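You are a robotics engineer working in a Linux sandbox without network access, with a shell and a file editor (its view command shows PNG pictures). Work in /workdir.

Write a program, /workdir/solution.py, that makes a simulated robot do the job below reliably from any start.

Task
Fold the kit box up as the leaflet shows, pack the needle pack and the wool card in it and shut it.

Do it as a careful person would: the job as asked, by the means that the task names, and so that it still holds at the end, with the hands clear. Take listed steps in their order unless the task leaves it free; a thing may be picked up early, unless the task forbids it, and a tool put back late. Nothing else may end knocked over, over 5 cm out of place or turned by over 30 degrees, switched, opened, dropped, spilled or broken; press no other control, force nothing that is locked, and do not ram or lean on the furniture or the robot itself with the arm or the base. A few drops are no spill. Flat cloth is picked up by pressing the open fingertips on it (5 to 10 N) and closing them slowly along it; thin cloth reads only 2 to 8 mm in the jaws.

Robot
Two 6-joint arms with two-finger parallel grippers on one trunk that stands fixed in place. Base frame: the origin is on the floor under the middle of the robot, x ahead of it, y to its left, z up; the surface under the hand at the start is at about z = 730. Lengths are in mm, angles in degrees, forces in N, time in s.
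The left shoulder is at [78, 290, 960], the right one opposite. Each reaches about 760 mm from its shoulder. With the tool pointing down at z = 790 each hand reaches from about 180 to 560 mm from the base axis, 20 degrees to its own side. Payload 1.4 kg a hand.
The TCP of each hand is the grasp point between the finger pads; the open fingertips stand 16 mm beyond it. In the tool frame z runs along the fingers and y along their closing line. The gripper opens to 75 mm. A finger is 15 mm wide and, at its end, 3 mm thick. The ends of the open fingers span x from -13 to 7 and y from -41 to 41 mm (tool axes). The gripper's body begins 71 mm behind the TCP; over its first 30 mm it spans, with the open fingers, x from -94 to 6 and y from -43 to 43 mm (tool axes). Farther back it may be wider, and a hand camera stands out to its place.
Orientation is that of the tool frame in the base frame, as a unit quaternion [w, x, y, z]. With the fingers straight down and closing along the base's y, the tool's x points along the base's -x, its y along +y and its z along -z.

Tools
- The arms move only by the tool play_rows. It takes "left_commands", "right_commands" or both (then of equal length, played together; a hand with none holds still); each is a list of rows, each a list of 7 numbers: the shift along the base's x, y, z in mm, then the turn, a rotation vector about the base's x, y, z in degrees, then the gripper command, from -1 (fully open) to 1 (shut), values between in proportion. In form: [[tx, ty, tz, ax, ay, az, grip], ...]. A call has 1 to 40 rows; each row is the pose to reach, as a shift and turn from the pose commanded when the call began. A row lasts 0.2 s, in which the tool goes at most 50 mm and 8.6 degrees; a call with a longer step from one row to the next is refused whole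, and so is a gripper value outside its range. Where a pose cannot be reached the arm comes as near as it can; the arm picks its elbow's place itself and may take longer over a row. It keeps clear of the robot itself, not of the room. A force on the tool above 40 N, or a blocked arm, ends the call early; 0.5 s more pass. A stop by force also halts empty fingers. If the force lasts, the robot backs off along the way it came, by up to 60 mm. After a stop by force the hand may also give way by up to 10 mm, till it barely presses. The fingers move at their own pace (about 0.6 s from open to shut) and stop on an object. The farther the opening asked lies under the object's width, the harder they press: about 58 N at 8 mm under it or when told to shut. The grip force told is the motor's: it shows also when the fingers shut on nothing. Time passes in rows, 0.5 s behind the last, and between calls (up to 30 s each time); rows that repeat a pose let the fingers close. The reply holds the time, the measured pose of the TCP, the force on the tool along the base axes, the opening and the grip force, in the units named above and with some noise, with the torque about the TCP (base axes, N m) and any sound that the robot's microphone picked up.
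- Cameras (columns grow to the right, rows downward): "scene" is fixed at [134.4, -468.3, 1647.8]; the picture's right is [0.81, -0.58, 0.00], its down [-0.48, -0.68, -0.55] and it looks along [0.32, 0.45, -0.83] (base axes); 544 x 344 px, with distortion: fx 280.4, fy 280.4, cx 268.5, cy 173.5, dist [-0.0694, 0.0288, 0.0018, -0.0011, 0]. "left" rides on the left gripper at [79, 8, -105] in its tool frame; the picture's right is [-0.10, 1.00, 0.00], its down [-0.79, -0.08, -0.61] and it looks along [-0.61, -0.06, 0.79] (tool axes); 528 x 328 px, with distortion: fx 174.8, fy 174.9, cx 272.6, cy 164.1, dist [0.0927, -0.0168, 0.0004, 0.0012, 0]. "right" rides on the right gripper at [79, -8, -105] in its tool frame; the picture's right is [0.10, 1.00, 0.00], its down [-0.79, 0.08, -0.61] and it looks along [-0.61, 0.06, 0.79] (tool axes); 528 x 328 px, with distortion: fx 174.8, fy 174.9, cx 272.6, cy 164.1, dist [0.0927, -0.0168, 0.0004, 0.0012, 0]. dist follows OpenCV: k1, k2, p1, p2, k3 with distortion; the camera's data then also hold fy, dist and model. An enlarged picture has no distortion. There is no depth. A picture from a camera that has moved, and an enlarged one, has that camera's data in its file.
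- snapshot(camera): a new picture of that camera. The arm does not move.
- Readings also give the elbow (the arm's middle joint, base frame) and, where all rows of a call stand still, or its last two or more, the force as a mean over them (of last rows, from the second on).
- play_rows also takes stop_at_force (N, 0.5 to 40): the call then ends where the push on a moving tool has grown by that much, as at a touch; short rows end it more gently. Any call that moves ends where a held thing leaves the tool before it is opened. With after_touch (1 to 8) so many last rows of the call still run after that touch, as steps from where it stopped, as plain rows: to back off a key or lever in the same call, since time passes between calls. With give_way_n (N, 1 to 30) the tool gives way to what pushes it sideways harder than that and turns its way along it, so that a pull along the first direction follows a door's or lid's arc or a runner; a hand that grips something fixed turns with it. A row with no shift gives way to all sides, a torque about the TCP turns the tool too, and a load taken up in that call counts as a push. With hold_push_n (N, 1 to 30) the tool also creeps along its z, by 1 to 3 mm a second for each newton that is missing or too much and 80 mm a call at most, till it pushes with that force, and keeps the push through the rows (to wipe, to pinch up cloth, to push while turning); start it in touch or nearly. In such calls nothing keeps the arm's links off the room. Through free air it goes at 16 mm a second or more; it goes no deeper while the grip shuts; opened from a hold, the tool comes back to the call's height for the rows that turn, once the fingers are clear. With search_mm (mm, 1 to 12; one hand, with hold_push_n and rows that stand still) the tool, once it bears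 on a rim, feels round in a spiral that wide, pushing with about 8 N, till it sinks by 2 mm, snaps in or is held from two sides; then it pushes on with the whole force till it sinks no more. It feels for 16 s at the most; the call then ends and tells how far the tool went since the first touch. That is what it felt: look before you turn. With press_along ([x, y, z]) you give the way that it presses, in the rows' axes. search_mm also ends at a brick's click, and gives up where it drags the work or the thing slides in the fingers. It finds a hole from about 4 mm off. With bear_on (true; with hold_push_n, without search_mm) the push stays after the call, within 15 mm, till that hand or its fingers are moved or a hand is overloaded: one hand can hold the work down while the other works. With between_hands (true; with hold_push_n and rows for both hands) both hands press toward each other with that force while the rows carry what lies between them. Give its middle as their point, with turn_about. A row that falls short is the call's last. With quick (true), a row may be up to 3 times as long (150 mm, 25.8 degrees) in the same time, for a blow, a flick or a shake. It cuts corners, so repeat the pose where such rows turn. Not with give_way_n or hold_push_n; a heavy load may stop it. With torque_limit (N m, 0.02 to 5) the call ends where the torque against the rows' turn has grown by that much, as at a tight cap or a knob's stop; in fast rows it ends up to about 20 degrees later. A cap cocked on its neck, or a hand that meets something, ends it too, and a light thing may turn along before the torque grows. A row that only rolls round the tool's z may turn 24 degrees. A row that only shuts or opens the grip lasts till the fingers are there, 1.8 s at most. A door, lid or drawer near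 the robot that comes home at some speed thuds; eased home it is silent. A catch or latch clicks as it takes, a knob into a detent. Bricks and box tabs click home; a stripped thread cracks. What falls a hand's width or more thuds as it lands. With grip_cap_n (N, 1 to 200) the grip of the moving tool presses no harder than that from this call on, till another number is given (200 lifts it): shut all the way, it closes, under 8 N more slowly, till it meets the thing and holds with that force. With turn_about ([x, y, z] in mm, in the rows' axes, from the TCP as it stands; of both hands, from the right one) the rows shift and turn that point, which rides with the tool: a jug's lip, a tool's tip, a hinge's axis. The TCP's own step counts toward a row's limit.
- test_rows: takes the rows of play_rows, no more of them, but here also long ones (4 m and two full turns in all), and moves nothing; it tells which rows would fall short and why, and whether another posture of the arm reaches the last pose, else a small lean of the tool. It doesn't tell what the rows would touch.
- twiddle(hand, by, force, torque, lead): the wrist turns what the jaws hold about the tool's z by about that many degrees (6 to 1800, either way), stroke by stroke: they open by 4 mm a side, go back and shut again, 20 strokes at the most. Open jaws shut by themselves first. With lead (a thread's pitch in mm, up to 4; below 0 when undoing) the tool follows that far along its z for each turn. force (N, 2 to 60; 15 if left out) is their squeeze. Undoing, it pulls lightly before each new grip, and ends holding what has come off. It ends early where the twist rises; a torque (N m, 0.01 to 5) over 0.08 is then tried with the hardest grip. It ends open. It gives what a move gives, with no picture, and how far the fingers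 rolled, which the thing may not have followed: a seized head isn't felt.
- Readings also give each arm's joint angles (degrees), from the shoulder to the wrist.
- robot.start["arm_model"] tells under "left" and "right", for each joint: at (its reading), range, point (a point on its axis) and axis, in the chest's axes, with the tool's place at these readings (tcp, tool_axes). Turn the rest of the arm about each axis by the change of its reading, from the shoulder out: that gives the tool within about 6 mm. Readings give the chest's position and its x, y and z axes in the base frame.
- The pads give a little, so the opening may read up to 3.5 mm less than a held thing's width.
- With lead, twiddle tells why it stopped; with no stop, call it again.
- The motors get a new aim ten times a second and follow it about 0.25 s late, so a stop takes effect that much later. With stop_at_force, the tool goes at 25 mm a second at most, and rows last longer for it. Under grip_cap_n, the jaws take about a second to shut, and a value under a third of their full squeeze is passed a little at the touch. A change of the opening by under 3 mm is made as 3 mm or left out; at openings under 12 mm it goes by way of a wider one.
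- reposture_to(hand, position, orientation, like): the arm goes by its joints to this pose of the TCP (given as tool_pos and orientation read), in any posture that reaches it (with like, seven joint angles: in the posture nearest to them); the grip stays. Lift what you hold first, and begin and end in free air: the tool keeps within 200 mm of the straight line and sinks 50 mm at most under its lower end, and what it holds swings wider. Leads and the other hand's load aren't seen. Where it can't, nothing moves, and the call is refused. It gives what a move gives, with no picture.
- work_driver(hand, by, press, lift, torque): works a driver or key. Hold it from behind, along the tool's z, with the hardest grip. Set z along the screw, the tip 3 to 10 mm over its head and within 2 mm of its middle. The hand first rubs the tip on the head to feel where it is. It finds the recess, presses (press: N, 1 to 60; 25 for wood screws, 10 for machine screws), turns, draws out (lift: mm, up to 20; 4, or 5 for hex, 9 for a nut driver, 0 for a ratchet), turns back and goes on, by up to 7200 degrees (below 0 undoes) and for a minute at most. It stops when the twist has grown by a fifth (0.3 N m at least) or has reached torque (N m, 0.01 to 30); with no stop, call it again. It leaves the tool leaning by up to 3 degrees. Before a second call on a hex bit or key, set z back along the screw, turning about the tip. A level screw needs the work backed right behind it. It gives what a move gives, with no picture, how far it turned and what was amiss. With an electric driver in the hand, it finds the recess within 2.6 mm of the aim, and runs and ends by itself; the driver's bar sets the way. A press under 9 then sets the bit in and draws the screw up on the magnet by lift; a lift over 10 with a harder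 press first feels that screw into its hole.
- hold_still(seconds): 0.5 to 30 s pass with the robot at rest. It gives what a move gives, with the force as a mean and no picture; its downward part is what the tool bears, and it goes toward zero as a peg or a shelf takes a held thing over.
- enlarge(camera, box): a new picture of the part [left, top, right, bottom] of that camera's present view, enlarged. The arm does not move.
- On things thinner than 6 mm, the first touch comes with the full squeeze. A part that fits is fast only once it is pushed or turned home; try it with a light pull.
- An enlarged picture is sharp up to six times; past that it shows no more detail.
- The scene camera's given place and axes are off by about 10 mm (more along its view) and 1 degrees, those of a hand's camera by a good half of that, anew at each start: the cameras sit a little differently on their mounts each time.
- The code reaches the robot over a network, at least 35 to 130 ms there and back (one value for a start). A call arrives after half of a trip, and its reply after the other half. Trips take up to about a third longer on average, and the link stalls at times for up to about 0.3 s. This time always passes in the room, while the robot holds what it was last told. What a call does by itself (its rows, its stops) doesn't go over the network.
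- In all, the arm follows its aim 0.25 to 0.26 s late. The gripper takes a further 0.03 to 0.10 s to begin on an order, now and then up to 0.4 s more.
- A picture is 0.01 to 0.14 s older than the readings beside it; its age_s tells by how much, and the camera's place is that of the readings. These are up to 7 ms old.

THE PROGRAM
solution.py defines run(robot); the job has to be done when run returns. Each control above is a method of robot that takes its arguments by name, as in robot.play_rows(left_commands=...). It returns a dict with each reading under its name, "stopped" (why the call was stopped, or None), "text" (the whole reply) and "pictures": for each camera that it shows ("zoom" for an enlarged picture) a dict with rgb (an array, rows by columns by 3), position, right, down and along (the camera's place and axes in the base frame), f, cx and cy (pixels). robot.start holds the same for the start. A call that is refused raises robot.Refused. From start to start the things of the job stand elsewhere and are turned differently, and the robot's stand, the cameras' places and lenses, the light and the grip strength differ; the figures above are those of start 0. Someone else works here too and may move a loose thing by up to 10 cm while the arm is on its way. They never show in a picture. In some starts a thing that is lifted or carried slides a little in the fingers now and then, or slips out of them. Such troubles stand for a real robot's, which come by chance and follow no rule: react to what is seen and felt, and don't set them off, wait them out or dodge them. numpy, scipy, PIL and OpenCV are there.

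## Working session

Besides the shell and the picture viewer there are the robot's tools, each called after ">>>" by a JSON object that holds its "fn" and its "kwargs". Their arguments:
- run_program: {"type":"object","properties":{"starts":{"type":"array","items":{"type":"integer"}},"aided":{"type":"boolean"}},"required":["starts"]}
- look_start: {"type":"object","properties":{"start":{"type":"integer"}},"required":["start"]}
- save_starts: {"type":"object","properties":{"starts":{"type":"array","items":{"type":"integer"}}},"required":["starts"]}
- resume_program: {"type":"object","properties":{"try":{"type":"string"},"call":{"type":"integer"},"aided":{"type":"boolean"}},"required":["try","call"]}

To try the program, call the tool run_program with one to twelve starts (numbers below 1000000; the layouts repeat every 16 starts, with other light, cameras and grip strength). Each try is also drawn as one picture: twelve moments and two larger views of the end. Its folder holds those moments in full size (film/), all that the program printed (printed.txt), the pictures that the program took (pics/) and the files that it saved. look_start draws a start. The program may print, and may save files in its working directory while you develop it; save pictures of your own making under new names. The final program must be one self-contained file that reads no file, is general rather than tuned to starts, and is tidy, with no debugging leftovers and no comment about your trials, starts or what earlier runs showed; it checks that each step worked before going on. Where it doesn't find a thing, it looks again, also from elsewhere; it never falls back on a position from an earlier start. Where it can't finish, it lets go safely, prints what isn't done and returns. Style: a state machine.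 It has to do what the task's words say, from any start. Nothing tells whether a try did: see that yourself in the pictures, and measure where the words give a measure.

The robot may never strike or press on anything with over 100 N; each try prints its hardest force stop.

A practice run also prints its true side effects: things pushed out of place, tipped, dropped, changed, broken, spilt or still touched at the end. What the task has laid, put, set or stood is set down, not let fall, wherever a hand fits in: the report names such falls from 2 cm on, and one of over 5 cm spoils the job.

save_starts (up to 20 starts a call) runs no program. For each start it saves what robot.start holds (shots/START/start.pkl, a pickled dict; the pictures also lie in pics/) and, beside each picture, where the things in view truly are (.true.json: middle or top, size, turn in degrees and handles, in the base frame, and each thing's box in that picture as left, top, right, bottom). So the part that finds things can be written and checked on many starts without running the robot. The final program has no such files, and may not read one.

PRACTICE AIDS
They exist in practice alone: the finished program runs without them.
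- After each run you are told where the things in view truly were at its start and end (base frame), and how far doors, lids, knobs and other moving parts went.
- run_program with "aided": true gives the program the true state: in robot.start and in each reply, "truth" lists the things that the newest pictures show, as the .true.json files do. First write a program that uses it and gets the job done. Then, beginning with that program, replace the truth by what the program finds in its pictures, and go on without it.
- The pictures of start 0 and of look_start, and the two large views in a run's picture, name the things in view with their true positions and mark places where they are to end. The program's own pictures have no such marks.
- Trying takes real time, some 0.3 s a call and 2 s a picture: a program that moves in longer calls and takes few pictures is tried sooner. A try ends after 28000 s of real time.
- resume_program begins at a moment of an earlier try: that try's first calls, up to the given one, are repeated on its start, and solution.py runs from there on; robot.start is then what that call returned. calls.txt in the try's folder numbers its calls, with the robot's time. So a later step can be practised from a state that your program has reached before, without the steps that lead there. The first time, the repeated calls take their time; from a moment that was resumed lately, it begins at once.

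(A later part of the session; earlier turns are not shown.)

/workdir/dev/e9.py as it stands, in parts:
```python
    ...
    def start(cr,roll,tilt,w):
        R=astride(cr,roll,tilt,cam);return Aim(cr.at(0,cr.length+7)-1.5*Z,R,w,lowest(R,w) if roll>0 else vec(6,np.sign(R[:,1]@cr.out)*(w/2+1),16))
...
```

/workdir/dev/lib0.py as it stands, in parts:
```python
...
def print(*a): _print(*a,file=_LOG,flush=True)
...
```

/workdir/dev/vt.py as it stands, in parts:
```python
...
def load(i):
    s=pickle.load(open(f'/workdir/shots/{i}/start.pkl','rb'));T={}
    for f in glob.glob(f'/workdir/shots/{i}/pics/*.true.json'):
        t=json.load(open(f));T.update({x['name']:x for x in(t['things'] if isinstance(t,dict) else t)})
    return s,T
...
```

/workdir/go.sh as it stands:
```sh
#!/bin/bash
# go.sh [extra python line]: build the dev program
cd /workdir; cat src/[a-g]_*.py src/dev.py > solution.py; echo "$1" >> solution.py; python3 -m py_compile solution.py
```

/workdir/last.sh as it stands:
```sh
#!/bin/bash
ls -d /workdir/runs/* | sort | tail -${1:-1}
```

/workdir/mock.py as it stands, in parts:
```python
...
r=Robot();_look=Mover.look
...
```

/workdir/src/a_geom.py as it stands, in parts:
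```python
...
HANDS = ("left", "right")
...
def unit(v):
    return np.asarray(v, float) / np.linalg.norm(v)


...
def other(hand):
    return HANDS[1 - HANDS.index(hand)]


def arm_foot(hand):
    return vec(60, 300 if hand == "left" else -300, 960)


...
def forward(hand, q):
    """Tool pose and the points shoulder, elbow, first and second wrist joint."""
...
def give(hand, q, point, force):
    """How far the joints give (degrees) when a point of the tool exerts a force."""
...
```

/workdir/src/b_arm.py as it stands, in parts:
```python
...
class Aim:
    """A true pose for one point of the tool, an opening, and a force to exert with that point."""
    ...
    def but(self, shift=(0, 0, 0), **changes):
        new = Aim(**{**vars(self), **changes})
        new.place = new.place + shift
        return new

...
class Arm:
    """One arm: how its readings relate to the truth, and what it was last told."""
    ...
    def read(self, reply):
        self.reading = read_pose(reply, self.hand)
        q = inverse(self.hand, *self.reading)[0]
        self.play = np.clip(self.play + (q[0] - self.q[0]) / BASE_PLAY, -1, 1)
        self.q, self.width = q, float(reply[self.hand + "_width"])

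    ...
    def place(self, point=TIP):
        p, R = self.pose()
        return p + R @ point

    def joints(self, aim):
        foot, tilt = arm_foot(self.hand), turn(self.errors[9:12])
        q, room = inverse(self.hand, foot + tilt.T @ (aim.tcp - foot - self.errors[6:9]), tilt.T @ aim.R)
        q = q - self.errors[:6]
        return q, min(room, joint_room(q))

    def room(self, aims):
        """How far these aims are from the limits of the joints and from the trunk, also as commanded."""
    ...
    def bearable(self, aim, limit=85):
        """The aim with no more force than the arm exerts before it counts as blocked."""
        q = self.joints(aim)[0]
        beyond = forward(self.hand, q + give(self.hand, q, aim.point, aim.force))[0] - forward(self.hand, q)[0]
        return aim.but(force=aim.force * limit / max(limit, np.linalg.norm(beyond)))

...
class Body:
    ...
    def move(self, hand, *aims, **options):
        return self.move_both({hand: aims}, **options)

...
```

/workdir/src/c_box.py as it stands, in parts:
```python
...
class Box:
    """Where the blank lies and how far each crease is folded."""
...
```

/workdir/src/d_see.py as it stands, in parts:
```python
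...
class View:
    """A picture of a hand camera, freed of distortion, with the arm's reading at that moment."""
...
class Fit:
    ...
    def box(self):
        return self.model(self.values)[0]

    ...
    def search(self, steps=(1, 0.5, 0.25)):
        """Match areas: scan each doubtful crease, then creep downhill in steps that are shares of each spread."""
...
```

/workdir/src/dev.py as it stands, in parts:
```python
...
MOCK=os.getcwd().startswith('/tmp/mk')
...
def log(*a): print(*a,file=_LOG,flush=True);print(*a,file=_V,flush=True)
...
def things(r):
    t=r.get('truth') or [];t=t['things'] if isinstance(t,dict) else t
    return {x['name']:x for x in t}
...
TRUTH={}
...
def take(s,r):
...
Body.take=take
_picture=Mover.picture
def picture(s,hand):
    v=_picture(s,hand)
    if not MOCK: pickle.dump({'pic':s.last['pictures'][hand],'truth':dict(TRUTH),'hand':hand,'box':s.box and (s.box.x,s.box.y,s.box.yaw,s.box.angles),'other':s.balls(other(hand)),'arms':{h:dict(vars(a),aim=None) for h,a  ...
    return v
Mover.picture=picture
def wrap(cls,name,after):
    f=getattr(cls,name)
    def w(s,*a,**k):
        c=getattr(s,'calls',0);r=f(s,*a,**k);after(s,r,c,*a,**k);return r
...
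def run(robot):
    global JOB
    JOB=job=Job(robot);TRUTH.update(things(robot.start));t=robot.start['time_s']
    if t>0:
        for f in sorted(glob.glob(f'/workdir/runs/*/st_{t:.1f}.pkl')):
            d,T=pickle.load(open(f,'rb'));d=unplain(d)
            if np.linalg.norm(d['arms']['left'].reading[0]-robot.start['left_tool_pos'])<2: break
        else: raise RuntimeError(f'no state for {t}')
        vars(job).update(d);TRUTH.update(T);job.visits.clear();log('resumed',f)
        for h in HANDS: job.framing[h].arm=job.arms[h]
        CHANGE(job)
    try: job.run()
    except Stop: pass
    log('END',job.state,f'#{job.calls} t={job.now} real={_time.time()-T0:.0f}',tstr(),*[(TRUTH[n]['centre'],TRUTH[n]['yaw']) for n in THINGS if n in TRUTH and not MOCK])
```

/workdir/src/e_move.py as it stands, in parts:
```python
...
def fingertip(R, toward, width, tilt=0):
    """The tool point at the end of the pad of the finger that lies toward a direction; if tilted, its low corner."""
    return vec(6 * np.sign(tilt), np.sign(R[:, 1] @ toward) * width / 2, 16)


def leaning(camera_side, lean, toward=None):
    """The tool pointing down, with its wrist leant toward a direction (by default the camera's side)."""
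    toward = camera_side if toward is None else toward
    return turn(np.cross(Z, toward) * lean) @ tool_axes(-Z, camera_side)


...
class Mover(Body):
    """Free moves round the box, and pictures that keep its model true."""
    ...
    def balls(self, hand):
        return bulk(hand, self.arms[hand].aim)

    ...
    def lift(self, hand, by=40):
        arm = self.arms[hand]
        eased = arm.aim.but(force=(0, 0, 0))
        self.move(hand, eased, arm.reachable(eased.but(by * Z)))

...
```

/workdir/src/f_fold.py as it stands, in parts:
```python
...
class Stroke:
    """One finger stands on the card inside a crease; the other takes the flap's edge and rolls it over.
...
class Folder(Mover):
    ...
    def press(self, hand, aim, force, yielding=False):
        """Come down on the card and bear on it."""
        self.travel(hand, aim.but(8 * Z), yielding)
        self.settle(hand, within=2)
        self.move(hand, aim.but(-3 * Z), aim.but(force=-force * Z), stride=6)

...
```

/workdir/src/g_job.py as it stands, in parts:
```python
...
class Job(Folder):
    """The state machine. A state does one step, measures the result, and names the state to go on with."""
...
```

```bash
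cd /workdir && grep -h -i "blocked" runs/*/log.txt | cut -c1-200 | sort | uniq -c | sort -rn | head -5; grep -l -i blocked runs/*/log.txt | tr '\n' ' '; for r in 055 056 057 061; do echo "# $r"; grep -E "stroke|held|free|blocked" runs/${r}_start15/log.txt | sed -E 's/ (lfe|rfe|ls|rs|fw|wt|iw|lbe|rbe)=[-0-9.]+//g; s/\[ +/[/g; s/ +/ /g; s/F \[[^]]*\]//; s/; the commanded.*//' | grep -v "left the tool" | cut -c1-150 | head -24; done
```

```text
      3 NOTE stopped in row 6 (left hand): the arm was blocked (hand on something outside); the commanded pose is now the measured one []
      2 NOTE stopped in row 7 (left hand): the arm was blocked (hand on something outside); the commanded pose is now the measured one []
      1 NOTE stopped in row 6 (right hand): the arm was blocked; the commanded pose is now the measured one []
      1 NOTE stopped in row 6 (right hand): the arm was blocked (hand on something outside); the commanded pose is now the measured one ['stops so far: 1', 'stopped in row 6 (right hand): the arm was blocked 
      1 NOTE stopped in row 5 (left hand): the arm was blocked (hand on something outside); the commanded pose is now the measured one []
runs/019_start15/log.txt runs/030_start15/log.txt runs/045_start15/log.txt runs/053_start15/log.txt runs/054_start15/log.txt runs/055_start15/log.txt runs/056_start15/log.txt # 055
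NOTE stopped in row 3 (left hand): the arm was blocked (hand on something outside)
NOTE stopped in row 6 (left hand): the arm was blocked (hand on something outside)
held l at [81.2 210.7 30.3] miss [-0.1 0.7 0.3] [0. -0.3 0.1]  w 43.9 | [400, -42, 732] 0.0 t0 rlw=17.4
 free [399, -43, 731] 0.0 t0 rlw=17.4
NOTE stopped in row 4 (left hand): the arm was blocked (hand on something outside)
held l at [46.8 205.9 -14.6] miss [11.3 7.1 19.8] [0.4 -4.5 1.8]  w 39.6 | [391, -46, 732] 3.0 t0 rlw=29.0
 free [391, -46, 732] 3.0 t0 rlw=29.0
NOTE stopped in row 3 (left hand): the arm was blocked
NOTE stopped in row 7 (left hand): the arm was blocked (hand on something outside)
held l at [64.4 201.9 3.1] miss [-8.7 11.1 2. ] [1.6 0.7 0.2]  w 27.1 | [384, -51, 732] 5.0 t0 rlw=84.5
 free [382, -53, 732] 6.0 t0 rlw=47.3
held l at [34. 209.7 -10.4] miss [14.7 3.3 15.5] [0.2 -3.9 1.4]  w 10.6 | [382, -53, 732] 6.0 t0 rlw=163.0
 free [380, -51, 731] 5.0 t0 rlw=94.0
# 056
NOTE stopped in row 2 (left hand): the arm was blocked
held l at [60.5 208.2 -14.9] miss [10.8 4.8 20. ] [1.2 -3.4 1.6]  w 42.2 | [398, -42, 732] 0.0 t0 rlw=19.1
 free [397, -43, 732] 0.0 t0 rlw=19.1
NOTE stopped in row 2 (left hand): the arm was blocked (hand on something outside)
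NOTE stopped in row 5 (left hand): the arm was blocked (hand on something outside)
held l at [65.7 209.1 28.3] miss [-0.2 0.5 0.3] [0.1 -0.1 0. ]  w 39.3 | [392, -47, 732] 3.0 t0 rlw=30.8
 free [392, -47, 732] 3.0 t0 rlw=30.8
held l at [48.9 205.5 -11.3] miss [6.3 7.5 16.5] [1.9 -1.7 1.5]  w 8.9 | [392, -46, 732] 3.0 t0 rlw=152.1
 free [388, -46, 731] 4.0 t0 rlw=85.3
held l at [25.9 210.2 -10.9] miss [12.5 2.8 16. ] [0.1 -3.1 0.9]  w 15.5 | [389, -45, 732] 4.0 t0 rlw=162.1
 free [389, -45, 732] 4.0 t0 rlw=93.0
# 057
stroke 74.1740478412381 [0. 1. 0.] 0 33
held l at [66.5 209.1 -3.3] miss [4.8 3.9 8. ] [2. -0.9 0.8]  w 42.9 | [399, -42, 732] 0.0 t0 rlw=6.9
 free [395, -42, 732] 1.0 t0 rlw=6.9
stroke 74.29914641370685 [-0. 1. 0.] 0 33
held l at [66.5 209.2 -3.5] miss [-1.4 3.8 8.2] [1.2 -0.9 -0.3]  w 46.9 | [397, -42, 732] 2.0 t0 rlw=16.1
 free [394, -43, 732] 3.0 t0 rlw=16.1
stroke 74.66429382257945 [-0.1 1. 0. ] 0 33
held l at [56.2 207.3 -3.9] miss [2. 5.7 8.6] [1.9 -0.6 -0.1]  w 47.5 | [390, -46, 732] 4.0 t0 rlw=49.1
 free [388, -45, 732] 5.0 t0 rlw=23.9
stroke 74.77097169210961 [-0.1 1. 0. ] 0 33
held l at [56. 207.9 -4. ] miss [0.9 5.1 8.6] [1.3 -1.2 0.1]  w 44.6 | [384, -47, 732] 6.0 t0 rlw=66.1
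 free [381, -48, 732] 7.0 t0 rlw=33.6
stroke 80.15393978845296 [-0.1 1. 0. ] 0 39
held l at [42. 213.5 -10.1] miss [12.3 -0.5 15. ] [0.4 -3.7 0.8]  w 11.6 | [381, -47, 732] 7.0 t0 rlw=158.5
 free [381, -48, 732] 7.0 t0 rlw=90.6
 free [414, -31, 731] -1.0 t0
stroke 73.5511612764416 [0. 1. -0.] 0 33
held l at [-72. 212.3 -3.9] miss [0.6 0.7 8.5] [0.4 -0.5 0.3]  w 44.9 | [412, -31, 732] 0.0 t0 rlw=90.6
 free [412, -31, 732] 0.0 t0 rlw=90.6
stroke 73.60285899595397 [-0. 1. -0.] 0 33
held l at [-71.4 209.3 -4.2] miss [-0.3 3.7 8.7] [0.8 0.2 -0.2]  w 45.5 | [411, -31, 732] 0.0 t0 llw=3.3 rlw=90.5
 free [411, -31, 732] 0.0 t0 llw=3.4 rlw=90.5
stroke 73.58690767957019 [-0. 1. -0.] 0 33
held l at [-69.3 215. -4.4] miss [0.7 -2. 8.9] [-0.2 -0.6 0.2]  w 46.9 | [409, -31, 732] 0.0 t0 llw=3.4 rlw=90.5
# 061
 free [407, -32, 731] -1.0 t0 llw=24.1 rlw=90.4
 free [407, -32, 732] -1.0 t0 llw=24.1 rlw=90.4
stroke 73.47009130351617 [0. 1. -0.] 0 33
held l at [-67.8 203. -4.1] miss [11.1 0. 8.4] [0.5 -2.1 -0.4]  w 44.9 | [408, -33, 732] -1.0 t0 llw=57.9 rlw=90.3
 free [408, -33, 732] -2.0 t0 llw=28.4 rlw=90.3
stroke 73.41314592559326 [0. 1. -0.] 0 33
held l at [-66.8 202.2 -4.8] miss [11.3 0.8 9.3] [0.1 -2.1 0.2]  w 41.9 | [410, -35, 732] -2.0 t0 llw=69.6 rlw=90.2
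 free [410, -35, 732] -2.0 t0 llw=35.5 rlw=90.2
stroke 70.63260476656555 [0. 1. -0.] 0 33
held l at [-65.8 202.2 -4.6] miss [12.5 0.8 9.1] [0.6 -2.6 -0.2]  w 42.9 | [410, -35, 732] -2.0 t0 llw=73.4 rlw=90.2
 free [410, -35, 732] -2.0 t0 llw=38.3 rlw=90.2
stroke 70.60366724848608 [0. 1. -0.] 15 33
held l at [-82.6 206.6 4.8] miss [30.3 -3.6 -0.1] [-0.8 -6.9 0.1]  w 33.7 | [411, -36, 732] -3.0 t0 llw=73.7 rlw=90.1
 free [413, -38, 731] -4.0 t0 llw=40.1 rlw=90.1
stroke 70.46329471134717 [0.1 1. -0. ] 15 33
held l at [-67.1 205.2 -2.7] miss [15.8 -2.2 7.3] [-0.1 -3.3 0.5]  w 13.9 | [411, -38, 732] -4.0 t0 llw=122.5 rlw=90.1
 free [412, -39, 731] -5.0 t0 llw=64.3 rlw=90.1
stroke 68.46545815003044 [0.1 1. -0. ] 0 28
held l at [-40.6 201.3 -3.5] miss [2.3 1.7 7.9] [0.3 -0.8 -0.1]  w 14.5 | [411, -39, 732] -5.0 t0 llw=165.0 rlw=90.1
 free [411, -39, 732] -5.0 t0 llw=86.6 rlw=90.1
stroke 74.37445554540776 [-1. 0.1 0. ] 0 33
held l at [-18. 265.1 -5.2] miss [3. -6.6 9.8] [-0.5 -0.3 -0.4]  w 39.3 | [412, -38, 732] -5.0 t0 llw=86.6 lf=36.8 rlw=90.1
 free [412, -40, 732] -5.0 t0 llw=86.6 lf=17.1 rlw=90.1
stroke 74.27677868330328 [-1. 0.1 0. ] 0 33
```

```bash
cd /workdir && cat > t12.py <<'E'
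import pickle,glob
for f in sorted(glob.glob('src/[a-g]_*.py')): exec(open(f).read())
np.set_printoptions(precision=0,suppress=True,linewidth=200)
s=pickle.load(open('shots/15/start.pkl','rb'));A={h:Arm(h,s) for h in HANDS}
def table(box,name,spot,hands,rolls,peak=160):
    flap=box.flap(name,spot*box.back);along=np.cross(Z,flap.out);along*=np.sign(along[1]+.01*-along[0]);print(name,flap.angle,flap.point[:2])
    for h in hands:
        for fac in(1,-1):
            row=[]
            for tilt in(-12,0,15,28):
                for roll in rolls:
                    k=Stroke(flap,fac*along,tilt,roll,peak,99);L=[k.opened,k.way[len(k.way)//2],k.way[-1]];a=A[h]
                    r0=min(a.joints(x)[1] for x in L)
                    row.append(f"{r0:4.0f}/{a.room([a.bearable(x) for x in L]):4.0f}/"+','.join(f"{-a.bearable(x).force[2]:.0f}" for x in L[::2]) if r0>-25 else '      -        ')
            print(' ',h[0],fac,' | '.join(row))
if __name__=='__main__':
  table(Box(410,40,0).but({'left side':43}),'left side',0,HANDS,(45,))
  table(Box(410,40,0).but({'left side':0}),'left side',0,HANDS,(33,))
  table(Box(410,40,0).but({'right side':0}),'right side',0,HANDS,(33,))
  table(Box(410,40,0).but({'right side':45}),'right side',0,HANDS,(45,))
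  table(Box(381,-48,7).but({'right lid wing':34}),'right lid wing',-10,['left'],(39,))
  table(Box(399,-42,0).but({'right lid wing':0}),'right lid wing',-10,['left'],(33,))
  table(Box(410,-90,0).but({'left lid wing':34}),'left lid wing',-10,HANDS,(39,))
E
python3 t12.py
```

```text
left side 43.0 [324.  40.]
  l 1       -         |  -25/ -10/25,17 |  -13/ -13/25,18 |    7/   7/20,19
  l -1   -6/  -6/19,19 |  -10/  -9/23,18 |       -         |       -        
  r 1  -17/ -17/16,17 |  -24/ -18/19,17 |       -         |       -        
  r -1       -         |       -         |       -         |   -6/  -6/16,17
left side 0.0 [324.  40.]
  l 1   -5/  -5/22,20 |    8/   8/22,22 |   23/  23/20,22 |   36/  36/15,22
  l -1  -11/ -11/15,22 |  -16/ -16/18,22 |  -22/ -22/22,22 |       -        
  r 1  -22/ -22/13,19 |  -25/ -25/16,21 |       -         |       -        
  r -1       -         |  -13/ -13/22,20 |   15/  15/17,22 |   36/  36/14,21
right side 0.0 [496.  40.]
  l 1       -         |       -         |    1/   1/18,11 |   27/  27/17,10
  l -1    5/   5/15,10 |    1/   1/17,10 |  -17/ -17/20,12 |       -        
  r 1   -3/  -2/13,9 |       -         |       -         |       -        
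  r -1       -         |       -         |       -         |   -7/  -7/14,9
right side 45.0 [496.  40.]
  l 1    4/   4/18,13 |   34/  34/18,12 |   55/  53/16,10 |   45/  45/14,9
  l -1    4/   4/14,9 |   -0/  -0/15,9 |  -11/  -5/17,10 |       -        
  r 1   -4/  -4/12,8 |   -8/  -7/13,9 |  -21/ -13/15,10 |       -        
  r -1       -         |  -18/ -18/17,11 |   24/  24/14,10 |   55/  53/12,9
right lid wing 34.0 [438. 163.]
  l 1   40/  40/25,19 |   41/  39/25,16 |   31/  22/25,13 |   24/  11/23,11
  l -1    9/   9/22,11 |    2/   2/24,11 |  -10/  -7/25,13 |       -        
right lid wing 0.0 [481. 161.]
  l 1   20/  20/22,15 |   30/  30/22,14 |   38/  38/22,12 |   42/  39/22,11
  l -1   19/  19/20,11 |   15/  15/22,11 |    7/   7/22,12 |   -3/  -0/22,14
left lid wing 34.0 [328. 113.]
  l 1  -12/ -12/25,17 |   -2/  -2/25,19 |    8/   8/25,21 |   16/  16/20,22
  l -1    5/   4/20,22 |    0/  -0/23,21 |   -7/  -7/25,20 |  -17/ -15/25,18
  r 1  -25/ -25/12,15 |       -         |       -         |       -        
  r -1       -         |       -         |       -         |       -        
```

```bash
cd /workdir && ls runs/056_start15; grep -n -i "blocked" runs/056_start15/calls.txt | cut -c1-250 | head -4; tail -3 runs/056_start15/calls.txt | cut -c1-250; cat dev/e36.py dev/e37.py | cut -c1-220; grep -B2 -i blocked runs/019_start15/log.txt runs/030_start15/log.txt runs/045_start15/log.txt | cut -c1-190 | sed 's/runs.//; s/_start15.log.txt//' | head -14
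```

```text
calls.txt
film
film.png
log.txt
printed.txt
solution.py
382 671.8 s play_rows
383 673.0 s play_rows
384 676.6 s play_rows
def run(robot):
    b=Hands(robot);box=again(b,'054_start15/placed');h='left'
    b.travel('right',Aim(vec(300,-280,880),leaning(-X,0),40))
    if MOCK: box=Box(400,-40,0,box.angles)
    for name,side,sh,tilt,top,end,goal in(('right lid wing',box.back,0*Y,0,48,160,86),('left lid wing',box.back,0*Y,15,40,160,86)):
        for k in range(5):
            box=true_box(b,box)
            if MOCK: box.angles[name]=(0,15,38,80,90)[k]
            a=box.angles[name]
            if a>goal: break
            stroke(b,h,box.flap(name,sh),side,tilt,top,end,22 if a<30 else 25,14 if a<30 else 20)
    save_state(b,'winged')
def run(robot):
    b=Hands(robot);box=again(b,'054_start15/placed');h='left'
    if MOCK: box=Box(400,-40,0,box.angles)
    for name,sh,end,goal,at in(('right lid wing',0*Y,158,86,None),('left lid wing',0*Y,158,86,(415,-30,0)),('lid flap',-15*X,170,97,None)):
        if at:
            park(b,h);box=shift(b,box,'right','left side',at,0)
            if MOCK: box=Box(*at,box.angles)
        if name!='lid flap': park(b,'right')
        else: save_state(b,'wings')
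        for k in range(6):
            box=true_box(b,box)
            if MOCK: box.angles[name]=(0,15,38,80,100,100)[k]
            a=box.angles[name];N=22 if a<27 else 25
            if a>goal: break
            f=box.flap(name,sh);stroke(b,h,f,*best_stroke(b,h,f,end,N),end,N,12 if a<27 else 20)
    save_state(b,'winged')
019-rolled from 49.8 l at [-71.8 211.2  -7.5] miss [-7.4  1.8  4. ] [0.8 1.3 0.3] F [ 3.9  0.3 17.6] w 27.1 | [397, -43, 732] -21.0 t0 
019-False [397, -43, 732] -21.0 t0 
019:NOTE stopped in row 6 (right hand): the arm was blocked (hand on something outside); the commanded pose is now the measured one ['stops so far: 1', 'stopped in row 6
--
030-  free [385, 11, 732] 0.0 t0 lbe=-1.1 lfe=-1.1 ls=80.2 rbe=-0.9 rfe=-0.9 rlw=0.9 rs=82.7
030-STATE s0 t 223.6
030:NOTE stopped in row 6 (left hand): the arm was blocked (hand on something outside); the commanded pose is now the measured one []
--
045-palm20 r at [ 65.7 -71.4  61.1] miss [ 3.7  2.4 -6.5] [-1.3 -2.4  2. ] F [-0.2 -2.  25.7] w 20.1 | [365, 36, 731] 2.0 t0 fw=90.5 iw=128.9 lbe=79.6 lfe=89.9 ls=86.4 r
045-palm28 r at [ 63.1 -73.2  54.6] miss [ 6.3  4.2 -0. ] [-0.8 -3.3  2. ] F [ 4.8  2.3 33.7] w 20.1 | [365, 36, 731] 2.0 t0 fw=90.4 iw=128.9 lbe=79.6 lfe=89.9 ls=86.5 r
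045:NOTE stopped in row 1 (right hand): the arm was blocked; the commanded pose is now the measured one []
045-7N r at [-51.2 -66.4  54.2] miss [-0.1 -0.1 -0.1] [-0.  0.  0.] F [ 0.4 -0.3  3.4] w 19.8 | [365, 36, 731] 2.0 t0 fw=90.4 iw=129.0 lbe=79.6 lfe=89.9 ls=86.6 rbe=83.6
045:NOTE stopped in row 6 (right hand): the arm was blocked; the commanded pose is now the measured one []
```

```bash
cd /workdir && cat > dev/x1.py <<'E'
STOP_AT='sides'
_run=run
def run(robot):
    _run(robot);j=JOB;h='left';arm=j.arms[h]
    for tag,place,lean,chunk in(('one',(0,190),30,20),('many',(0,190),30,1),('slow',(0,190),30,40),('vert',(60,100),0,20),('near',(-60,200),35,20)):
        p=j.box.place(*place,3);R=leaning(unit((arm_foot(h)-p)*(1,1,0)),lean);a=Aim(p,R,0,fingertip(R,X,0,lean))
        j.press(h,a,2);F=np.arange(4,35,2.) if chunk<40 else np.repeat(np.arange(4,35,4.),2)
        for i in range(0,len(F),chunk):
            if not j.move(h,*[a.but(force=-f*Z) for f in F[i:i+chunk]]): break
        m=re.search(r'row (\d+)',j.last['stopped'] or '');f=F[min(i+(int(m.group(1))-1 if m else chunk-1),len(F)-1)]
        q=arm.joints(a)[0];d=give(h,q,a.point,-f*Z);log(tag,'F',f,bool(m),'dq',d,'off',forward(h,q+d)[0]-forward(h,q)[0],'read',j.last[h+'_force'])
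        j.lift(h)
E
./go.sh "$(cat dev/x1.py)"; python3 mock.py 15 2>&1 | tail -3; tail -5 /tmp/mk15/log.txt
```

```text
  File "solution.py", line 325, in move_both
    raise Trouble(f"the {hand} hand cannot reach a pose that it needs")
Trouble: the left hand cannot reach a pose that it needs
== sides #59 t=114.19999999999999 real=9 
END sides #59 t=114.19999999999999 real=9 
one F 34.0 False dq [ 0.  12.7  7.6 17.2  0.  -0. ] off [-188.1   30.6  -98. ] read [-0.2, -0.3, 0.6]
many F 34.0 False dq [ 0.  12.7  7.6 17.2  0.  -0. ] off [-188.1   30.6  -98. ] read [-0.2, -0.3, 0.6]
slow F 32.0 False dq [ 0.  11.9  7.2 16.2  0.  -0. ] off [-176.6   28.7  -95.6] read [-0.2, -0.3, 0.6]
```

```bash
cd /workdir && sed -i "s/('vert',(60,100),0,20),('near',(-60,200),35,20)/('vert',(-20,150),0,20),('near',(-120,200),35,20)/" dev/x1.py && ./go.sh "$(cat dev/x1.py)"; python3 mock.py 15 2>&1 | tail -3; tail -5 /tmp/mk15/log.txt
```

```text
mock ok 91 calls
one F 34.0 False dq [ 0.  12.7  7.6 17.2  0.  -0. ] off [-188.1   30.6  -98. ] read [-0.2, -0.3, 0.6]
many F 34.0 False dq [ 0.  12.7  7.6 17.2  0.  -0. ] off [-188.1   30.6  -98. ] read [-0.2, -0.3, 0.6]
slow F 32.0 False dq [ 0.  11.9  7.2 16.2  0.  -0. ] off [-176.6   28.7  -95.6] read [-0.2, -0.3, 0.6]
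vert F 34.0 False dq [ 0.  11.9  5.4 -8.9  0.  -0. ] off [ -51.5   12.6 -104.9] read [-0.2, -0.3, 0.6]
near F 34.0 False dq [ 0.   9.5  6.2 21.5  0.  -0. ] off [-182.3    9.6  -59.9] read [-0.2, -0.3, 0.6]
```

>>> {"fn": "run_program", "kwargs": {"starts": [15], "aided": true}}

```text
start 15: the program crashed; ended at 2 s after 2 calls; force stops 0; side effects: none; picture: runs/064_start15/film.png
truly, at the start (base frame, mm): kit box middle [443.0, 50.0, 731.0], turned -23.0 degrees; needle pack middle [490.0, -221.0, 740.0], turned -45.0 degrees; kit box inside top [443.0, 52.0, 733.0], turned -23.0 degrees; wool card middle [515.0, 435.0, 739.0], turned -1.0 degrees; kit box left back ear middle [379.0, 187.0, 731.0], turned to 0.0 degrees (shut 90.0, open 0.0); kit box left lid wing middle [427.0, 276.0, 731.0], turned to 0.0 degrees (shut 90.0, open 0.0); kit box back wall middle [482.0, 144.0, 731.0], turned to -0.0 degrees (shut 90.0, open 0.0); kit box left side middle [339.0, 93.0, 731.0], turned to -0.0 degrees (shut 90.0, open 0.0); kit box lid middle [520.0, 234.0, 731.0], turned to 0.0 degrees (shut 90.0, open 0.0); kit box left front ear middle [300.0, -1.0, 731.0], turned to -0.0 degrees (shut 90.0, open 0.0); kit box inner wall middle [381.0, -97.0, 731.0], turned to -0.0 degrees (shut 90.0, open 0.0); kit box wall top middle [392.0, -71.0, 731.0], turned to -0.0 degrees (shut 90.0, open 0.0); kit box front wall middle [403.0, -44.0, 731.0], turned to -0.0 degrees (shut 90.0, open 0.0); kit box lid flap middle [556.0, 319.0, 731.0], turned to 0.0 degrees (shut 90.0, open 0.0); kit box right back ear middle [585.0, 100.0, 731.0], turned to 0.0 degrees (shut 90.0, open 0.0); kit box right lid wing middle [615.0, 197.0, 731.0], turned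 to 0.0 degrees (shut 90.0, open 0.0)
truly, at the end (base frame, mm): kit box middle [443.0, 50.0, 731.0], turned -23.0 degrees; needle pack middle [490.0, -221.0, 740.0], turned -45.0 degrees; kit box inside top [443.0, 52.0, 733.0], turned -23.0 degrees; wool card middle [515.0, 435.0, 739.0], turned -1.0 degrees; kit box left front ear middle [300.0, -1.0, 731.0], turned to -0.0 degrees (shut 90.0, open 0.0); kit box left back ear middle [379.0, 187.0, 731.0], turned to 0.0 degrees (shut 90.0, open 0.0); kit box left side middle [339.0, 93.0, 731.0], turned to -0.0 degrees (shut 90.0, open 0.0); kit box inner wall middle [381.0, -97.0, 731.0], turned to -0.0 degrees (shut 90.0, open 0.0); kit box wall top middle [392.0, -71.0, 731.0], turned to -0.0 degrees (shut 90.0, open 0.0); kit box front wall middle [403.0, -44.0, 731.0], turned to -0.0 degrees (shut 90.0, open 0.0); kit box left lid wing middle [427.0, 276.0, 731.0], turned to 0.0 degrees (shut 90.0, open 0.0); kit box back wall middle [482.0, 144.0, 731.0], turned to -0.0 degrees (shut 90.0, open 0.0); kit box lid middle [520.0, 234.0, 731.0], turned to 0.0 degrees (shut 90.0, open 0.0); kit box right front ear middle [506.0, -88.0, 731.0], turned to -0.0 degrees (shut 90.0, open 0.0); kit box right side middle [546.0, 7.0, 731.0], turned to -0.0 degrees (shut 90.0, open 0.0); kit box lid flap middle [556.0, 319.0, 731.0], turned to 0.0 degrees (shut 90.0, open 0.0)
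truly, parts that move: kit box left back ear turns from 90 (shut) to 0 (open) degrees: 0 at the start, 0 to 0 on the way, 0 at the end; kit box left lid wing turns from 90 (shut) to 0 (open) degrees: 0 at the start, 0 to 0 on the way, 0 at the end; kit box back wall turns from 90 (shut) to 0 (open) degrees: -0 at the start, -0 to -0 on the way, -0 at the end; kit box left side turns from 90 (shut) to 0 (open) degrees: -0 at the start, -0 to -0 on the way, -0 at the end; kit box lid turns from 90 (shut) to 0 (open) degrees: 0 at the start, 0 to 0 on the way, 0 at the end; kit box left front ear turns from 90 (shut) to 0 (open) degrees: -0 at the start, -0 to -0 on the way, -0 at the end; kit box inner wall turns from 90 (shut) to 0 (open) degrees: -0 at the start, -0 to -0 on the way, -0 at the end; kit box wall top turns from 90 (shut) to 0 (open) degrees: -0 at the start, -0 to -0 on the way, -0 at the end
Traceback (most recent call last):
  File "solution.py", line 1879, in run
    _run(robot);j=JOB;h='left';arm=j.arms[h]
    ~~~~^^^^^^^
  File "solution.py", line 1873, in run
    try: job.run()
         ~~~~~~~^^
  File "solution.py", line 1472, in run
    self.state = getattr(self, self.state)()
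                 ~~~~~~~~~~~~~~~~~~~~~~~~~^^
  File "solution.py", line 1856, in w
    try: return f(s)
                ~^^^
  File "solution.py", line 1517, in find_blank
    views.append(self.survey_picture(hand, Aim(vec(x, sign * y, 970), leaning(-X, 10), OPEN)))
                 ~~~~~~~~~~~~~~~~~~~^^^^^^^^^^^^^^^^^^^^^^^^^^^^^^^^^^^^^^^^^^^^^^^^^^^^^^^^^
  File "solution.py", line 1508, in survey_picture
    view = self.picture(hand)
  File "solution.py", line 1804, in picture
    v=_picture(s,hand)
  File "solution.py", line 1007, in picture
    reply = self.take(self.robot.snapshot(camera=hand))
  File "solution.py", line 1794, in take
    out=_take(s,r)
  File "solution.py", line 314, in take
    arm.read(reply)
    ~~~~~~~~^^^^^^^
  File "solution.py", line 217, in read
    self.reading = read_pose(reply, self.hand)
                   ~~~~~~~~~^^^^^^^^^^^^^^^^^^
  File "solution.py", line 163, in read_pose
    w, x, y, z = reply[hand + "_orientation"]
                 ~~~~~^^^^^^^^^^^^^^^^^^^^^^^
KeyError: 'left_orientation'
```

```bash
cd /workdir && wc -l src/* && python3 - <<'E'
s=open('src/e_move.py').read()
s=s.replace('''        reply = self.take(self.robot.snapshot(camera=hand))
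        view = View(self.arms[hand], reply["pictures"][hand], self.balls(other(hand)))
''','''        view = View(self.arms[hand], self.robot.snapshot(camera=hand)["pictures"][hand], self.balls(other(hand)))
''')
open('src/e_move.py','w').write(s)
s=open('src/dev.py').read()
s=s.replace('''_picture=Mover.picture
def picture(s,hand):
    v=_picture(s,hand)
    if not MOCK: pickle.dump({'pic':s.last['pictures'][hand],''','''_picture=Mover.picture
class Spy:
    def __init__(s,r): s.r=r
    def __getattr__(s,n): return getattr(s.r,n)
    def snapshot(s,**k):
        s.shot=s.r.snapshot(**k);TRUTH.update(things(s.shot));return s.shot
def picture(s,hand):
    v=_picture(s,hand);s.calls+=1
    if not MOCK: pickle.dump({'pic':s.robot.shot['pictures'][hand],''')
s=s.replace("JOB=job=Job(robot)","JOB=job=Job(Spy(robot))")
open('src/dev.py','w').write(s)
E
./go.sh "$(cat dev/x1.py)"; python3 mock.py 15 2>&1 | tail -3
```

```text
  164 src/a_geom.py
  216 src/b_arm.py
  171 src/c_box.py
  335 src/d_see.py
  106 src/dev.py
  171 src/e_move.py
  371 src/f_fold.py
  341 src/g_job.py
 1875 total
mock ok 91 calls
```

>>> {"fn": "run_program", "kwargs": {"starts": [15], "aided": true}}

```text
start 15: the program crashed; ended at 159 s after 84 calls; force stops 1, the hardest at 40 N; side effects: none; picture: runs/065_start15/film.png
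truly, at the start (base frame, mm): kit box middle [443.0, 50.0, 731.0], turned -23.0 degrees; needle pack middle [490.0, -221.0, 740.0], turned -45.0 degrees; kit box inside top [443.0, 52.0, 733.0], turned -23.0 degrees; wool card middle [515.0, 435.0, 739.0], turned -1.0 degrees; kit box left back ear middle [379.0, 187.0, 731.0], turned to 0.0 degrees (shut 90.0, open 0.0); kit box left lid wing middle [427.0, 276.0, 731.0], turned to 0.0 degrees (shut 90.0, open 0.0); kit box back wall middle [482.0, 144.0, 731.0], turned to -0.0 degrees (shut 90.0, open 0.0); kit box left side middle [339.0, 93.0, 731.0], turned to -0.0 degrees (shut 90.0, open 0.0); kit box lid middle [520.0, 234.0, 731.0], turned to 0.0 degrees (shut 90.0, open 0.0); kit box left front ear middle [300.0, -1.0, 731.0], turned to -0.0 degrees (shut 90.0, open 0.0); kit box inner wall middle [381.0, -97.0, 731.0], turned to -0.0 degrees (shut 90.0, open 0.0); kit box wall top middle [392.0, -71.0, 731.0], turned to -0.0 degrees (shut 90.0, open 0.0); kit box front wall middle [403.0, -44.0, 731.0], turned to -0.0 degrees (shut 90.0, open 0.0); kit box lid flap middle [556.0, 319.0, 731.0], turned to 0.0 degrees (shut 90.0, open 0.0); kit box right back ear middle [585.0, 100.0, 731.0], turned to 0.0 degrees (shut 90.0, open 0.0); kit box right lid wing middle [615.0, 197.0, 731.0], turned to 0.0 degrees (shut 90.0, open 0.0)
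truly, at the end (base frame, mm): kit box middle [445.0, 50.0, 732.0], turned -23.0 degrees; needle pack middle [490.0, -221.0, 740.0], turned -45.0 degrees; kit box inside top [445.0, 52.0, 733.0], turned -23.0 degrees; wool card middle [515.0, 435.0, 739.0], turned -1.0 degrees; kit box lid middle [522.0, 233.0, 731.0], turned to 0.0 degrees (shut 90.0, open 0.0); kit box back wall middle [485.0, 144.0, 732.0], turned to -0.1 degrees (shut 90.0, open 0.0); kit box left lid wing middle [430.0, 276.0, 732.0], turned to 0.2 degrees (shut 90.0, open 0.0); kit box lid flap middle [559.0, 318.0, 732.0], turned to 0.1 degrees (shut 90.0, open 0.0); kit box right lid wing middle [617.0, 197.0, 732.0], turned to 0.1 degrees (shut 90.0, open 0.0); kit box left back ear middle [381.0, 187.0, 732.0], turned to 0.0 degrees (shut 90.0, open 0.0); kit box right back ear middle [587.0, 100.0, 732.0], turned to 0.0 degrees (shut 90.0, open 0.0); kit box left side middle [341.0, 94.0, 732.0], turned to 0.0 degrees (shut 90.0, open 0.0); kit box right side middle [548.0, 6.0, 732.0], turned to -0.0 degrees (shut 90.0, open 0.0); kit box front wall middle [404.0, -44.0, 732.0], turned to 0.0 degrees (shut 90.0, open 0.0); kit box left front ear middle [301.0, 0.0, 732.0], turned to 0.0 degrees (shut 90.0, open 0.0); kit box right front ear middle [507.0, -88.0, 732.0], turned to 0.0 degrees (shut 90.0, open 0.0)
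truly, parts that move: kit box left back ear turns from 90 (shut) to 0 (open) degrees: 0 at the start, 0 to 0 on the way, 0 at the end; kit box left lid wing turns from 90 (shut) to 0 (open) degrees: 0 at the start, 0 to 0.2 on the way, 0.2 at the end; kit box back wall turns from 90 (shut) to 0 (open) degrees: -0 at the start, -0.1 to -0 on the way, -0.1 at the end; kit box left side turns from 90 (shut) to 0 (open) degrees: -0 at the start, -0 to -0 on the way, 0 at the end; kit box lid turns from 90 (shut) to 0 (open) degrees: 0 at the start, 0 to 0.1 on the way, 0 at the end; kit box left front ear turns from 90 (shut) to 0 (open) degrees: -0 at the start, -0 to -0 on the way, 0 at the end; kit box inner wall turns from 90 (shut) to 0 (open) degrees: -0 at the start, -0 to -0 on the way, -0 at the end; kit box wall top turns from 90 (shut) to 0 (open) degrees: -0 at the start, -0 to -0 on the way, -0 at the end
Traceback (most recent call last):
  File "solution.py", line 1886, in run
    j.press(h,a,2);F=np.arange(4,35,2.) if chunk<40 else np.repeat(np.arange(4,35,4.),2)
    ~~~~~~~^^^^^^^
  File "solution.py", line 1152, in press
    self.travel(hand, aim.but(8 * Z), yielding)
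    ~~~~~~~~~~~^^^^^^^^^^^^^^^^^^^^^^^^^^^^^^^^
  File "solution.py", line 983, in travel
    raise Trouble(f"the {hand} hand was stopped on its way")
<run_path>.Trouble: the left hand was stopped on its way
```

```bash
cd /workdir; cat $(./last.sh)/log.txt | sed -E 's/\[ +/[/g; s/ +/ /g' | cut -c1-220
```

```text
== find_blank #0 t=0 real=0 [443, 50] -23.0 t0 
== calibrate #4 t=5.0 real=3 [443, 50] -23.0 t0 
 calib 20 [2.7 2.4 1.5 1.8 2.8 1. 1.9 2. 1.6 1.8 2.1 1.2 1.7 3. 2. 2.1 1.5 1.6 1.2 2.4]
 edge 100.0 far 672 find_things [437.9 53.5 -22. ] [443, 50] -23.0 t0 
== find_things #51 t=104.9 real=44 [443, 50] -23.0 t0 
 found wool card [504.7 441.4] 0 [-10.3 6.4 1.3] calls 3
 found needle pack [488.5 -218.4] 135 [-1.5 2.6 0.5] calls 2
 see l (437,53,-22) err[-6.5 3. 1.2] q0.99/171/1
== sides #60 t=129.2 real=52 [443, 50] -23.0 t0 
END sides #60 t=129.2 real=52 [443, 50] -23.0 t0 ([515.0, 435.0, 739.0], -1.0) ([490.0, -221.0, 740.0], -45.0)
 NOTE <module>/run:1888 stopped in row 16 (left hand): the arm was blocked (hand on something outside); the comman
one F 34.0 True dq [0. 12.8 7.9 19.6 -1.6 0.5] off [-199.2 33.1 -101.1] read [-1.8, 2.0, 6.4]
 NOTE <module>/run:1888 stopped in row 1 (left hand): the arm was blocked (hand on something outside); the command
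many F 28.0 True dq [0. 10.5 6.5 16.2 -1.3 0.4] off [-162.4 27. -93.3] read [-3.9, 1.7, 11.0]
 NOTE press/travel:982 stopped in row 6 (left hand): the force on the tool passed its limit at 40 N (the readings
```

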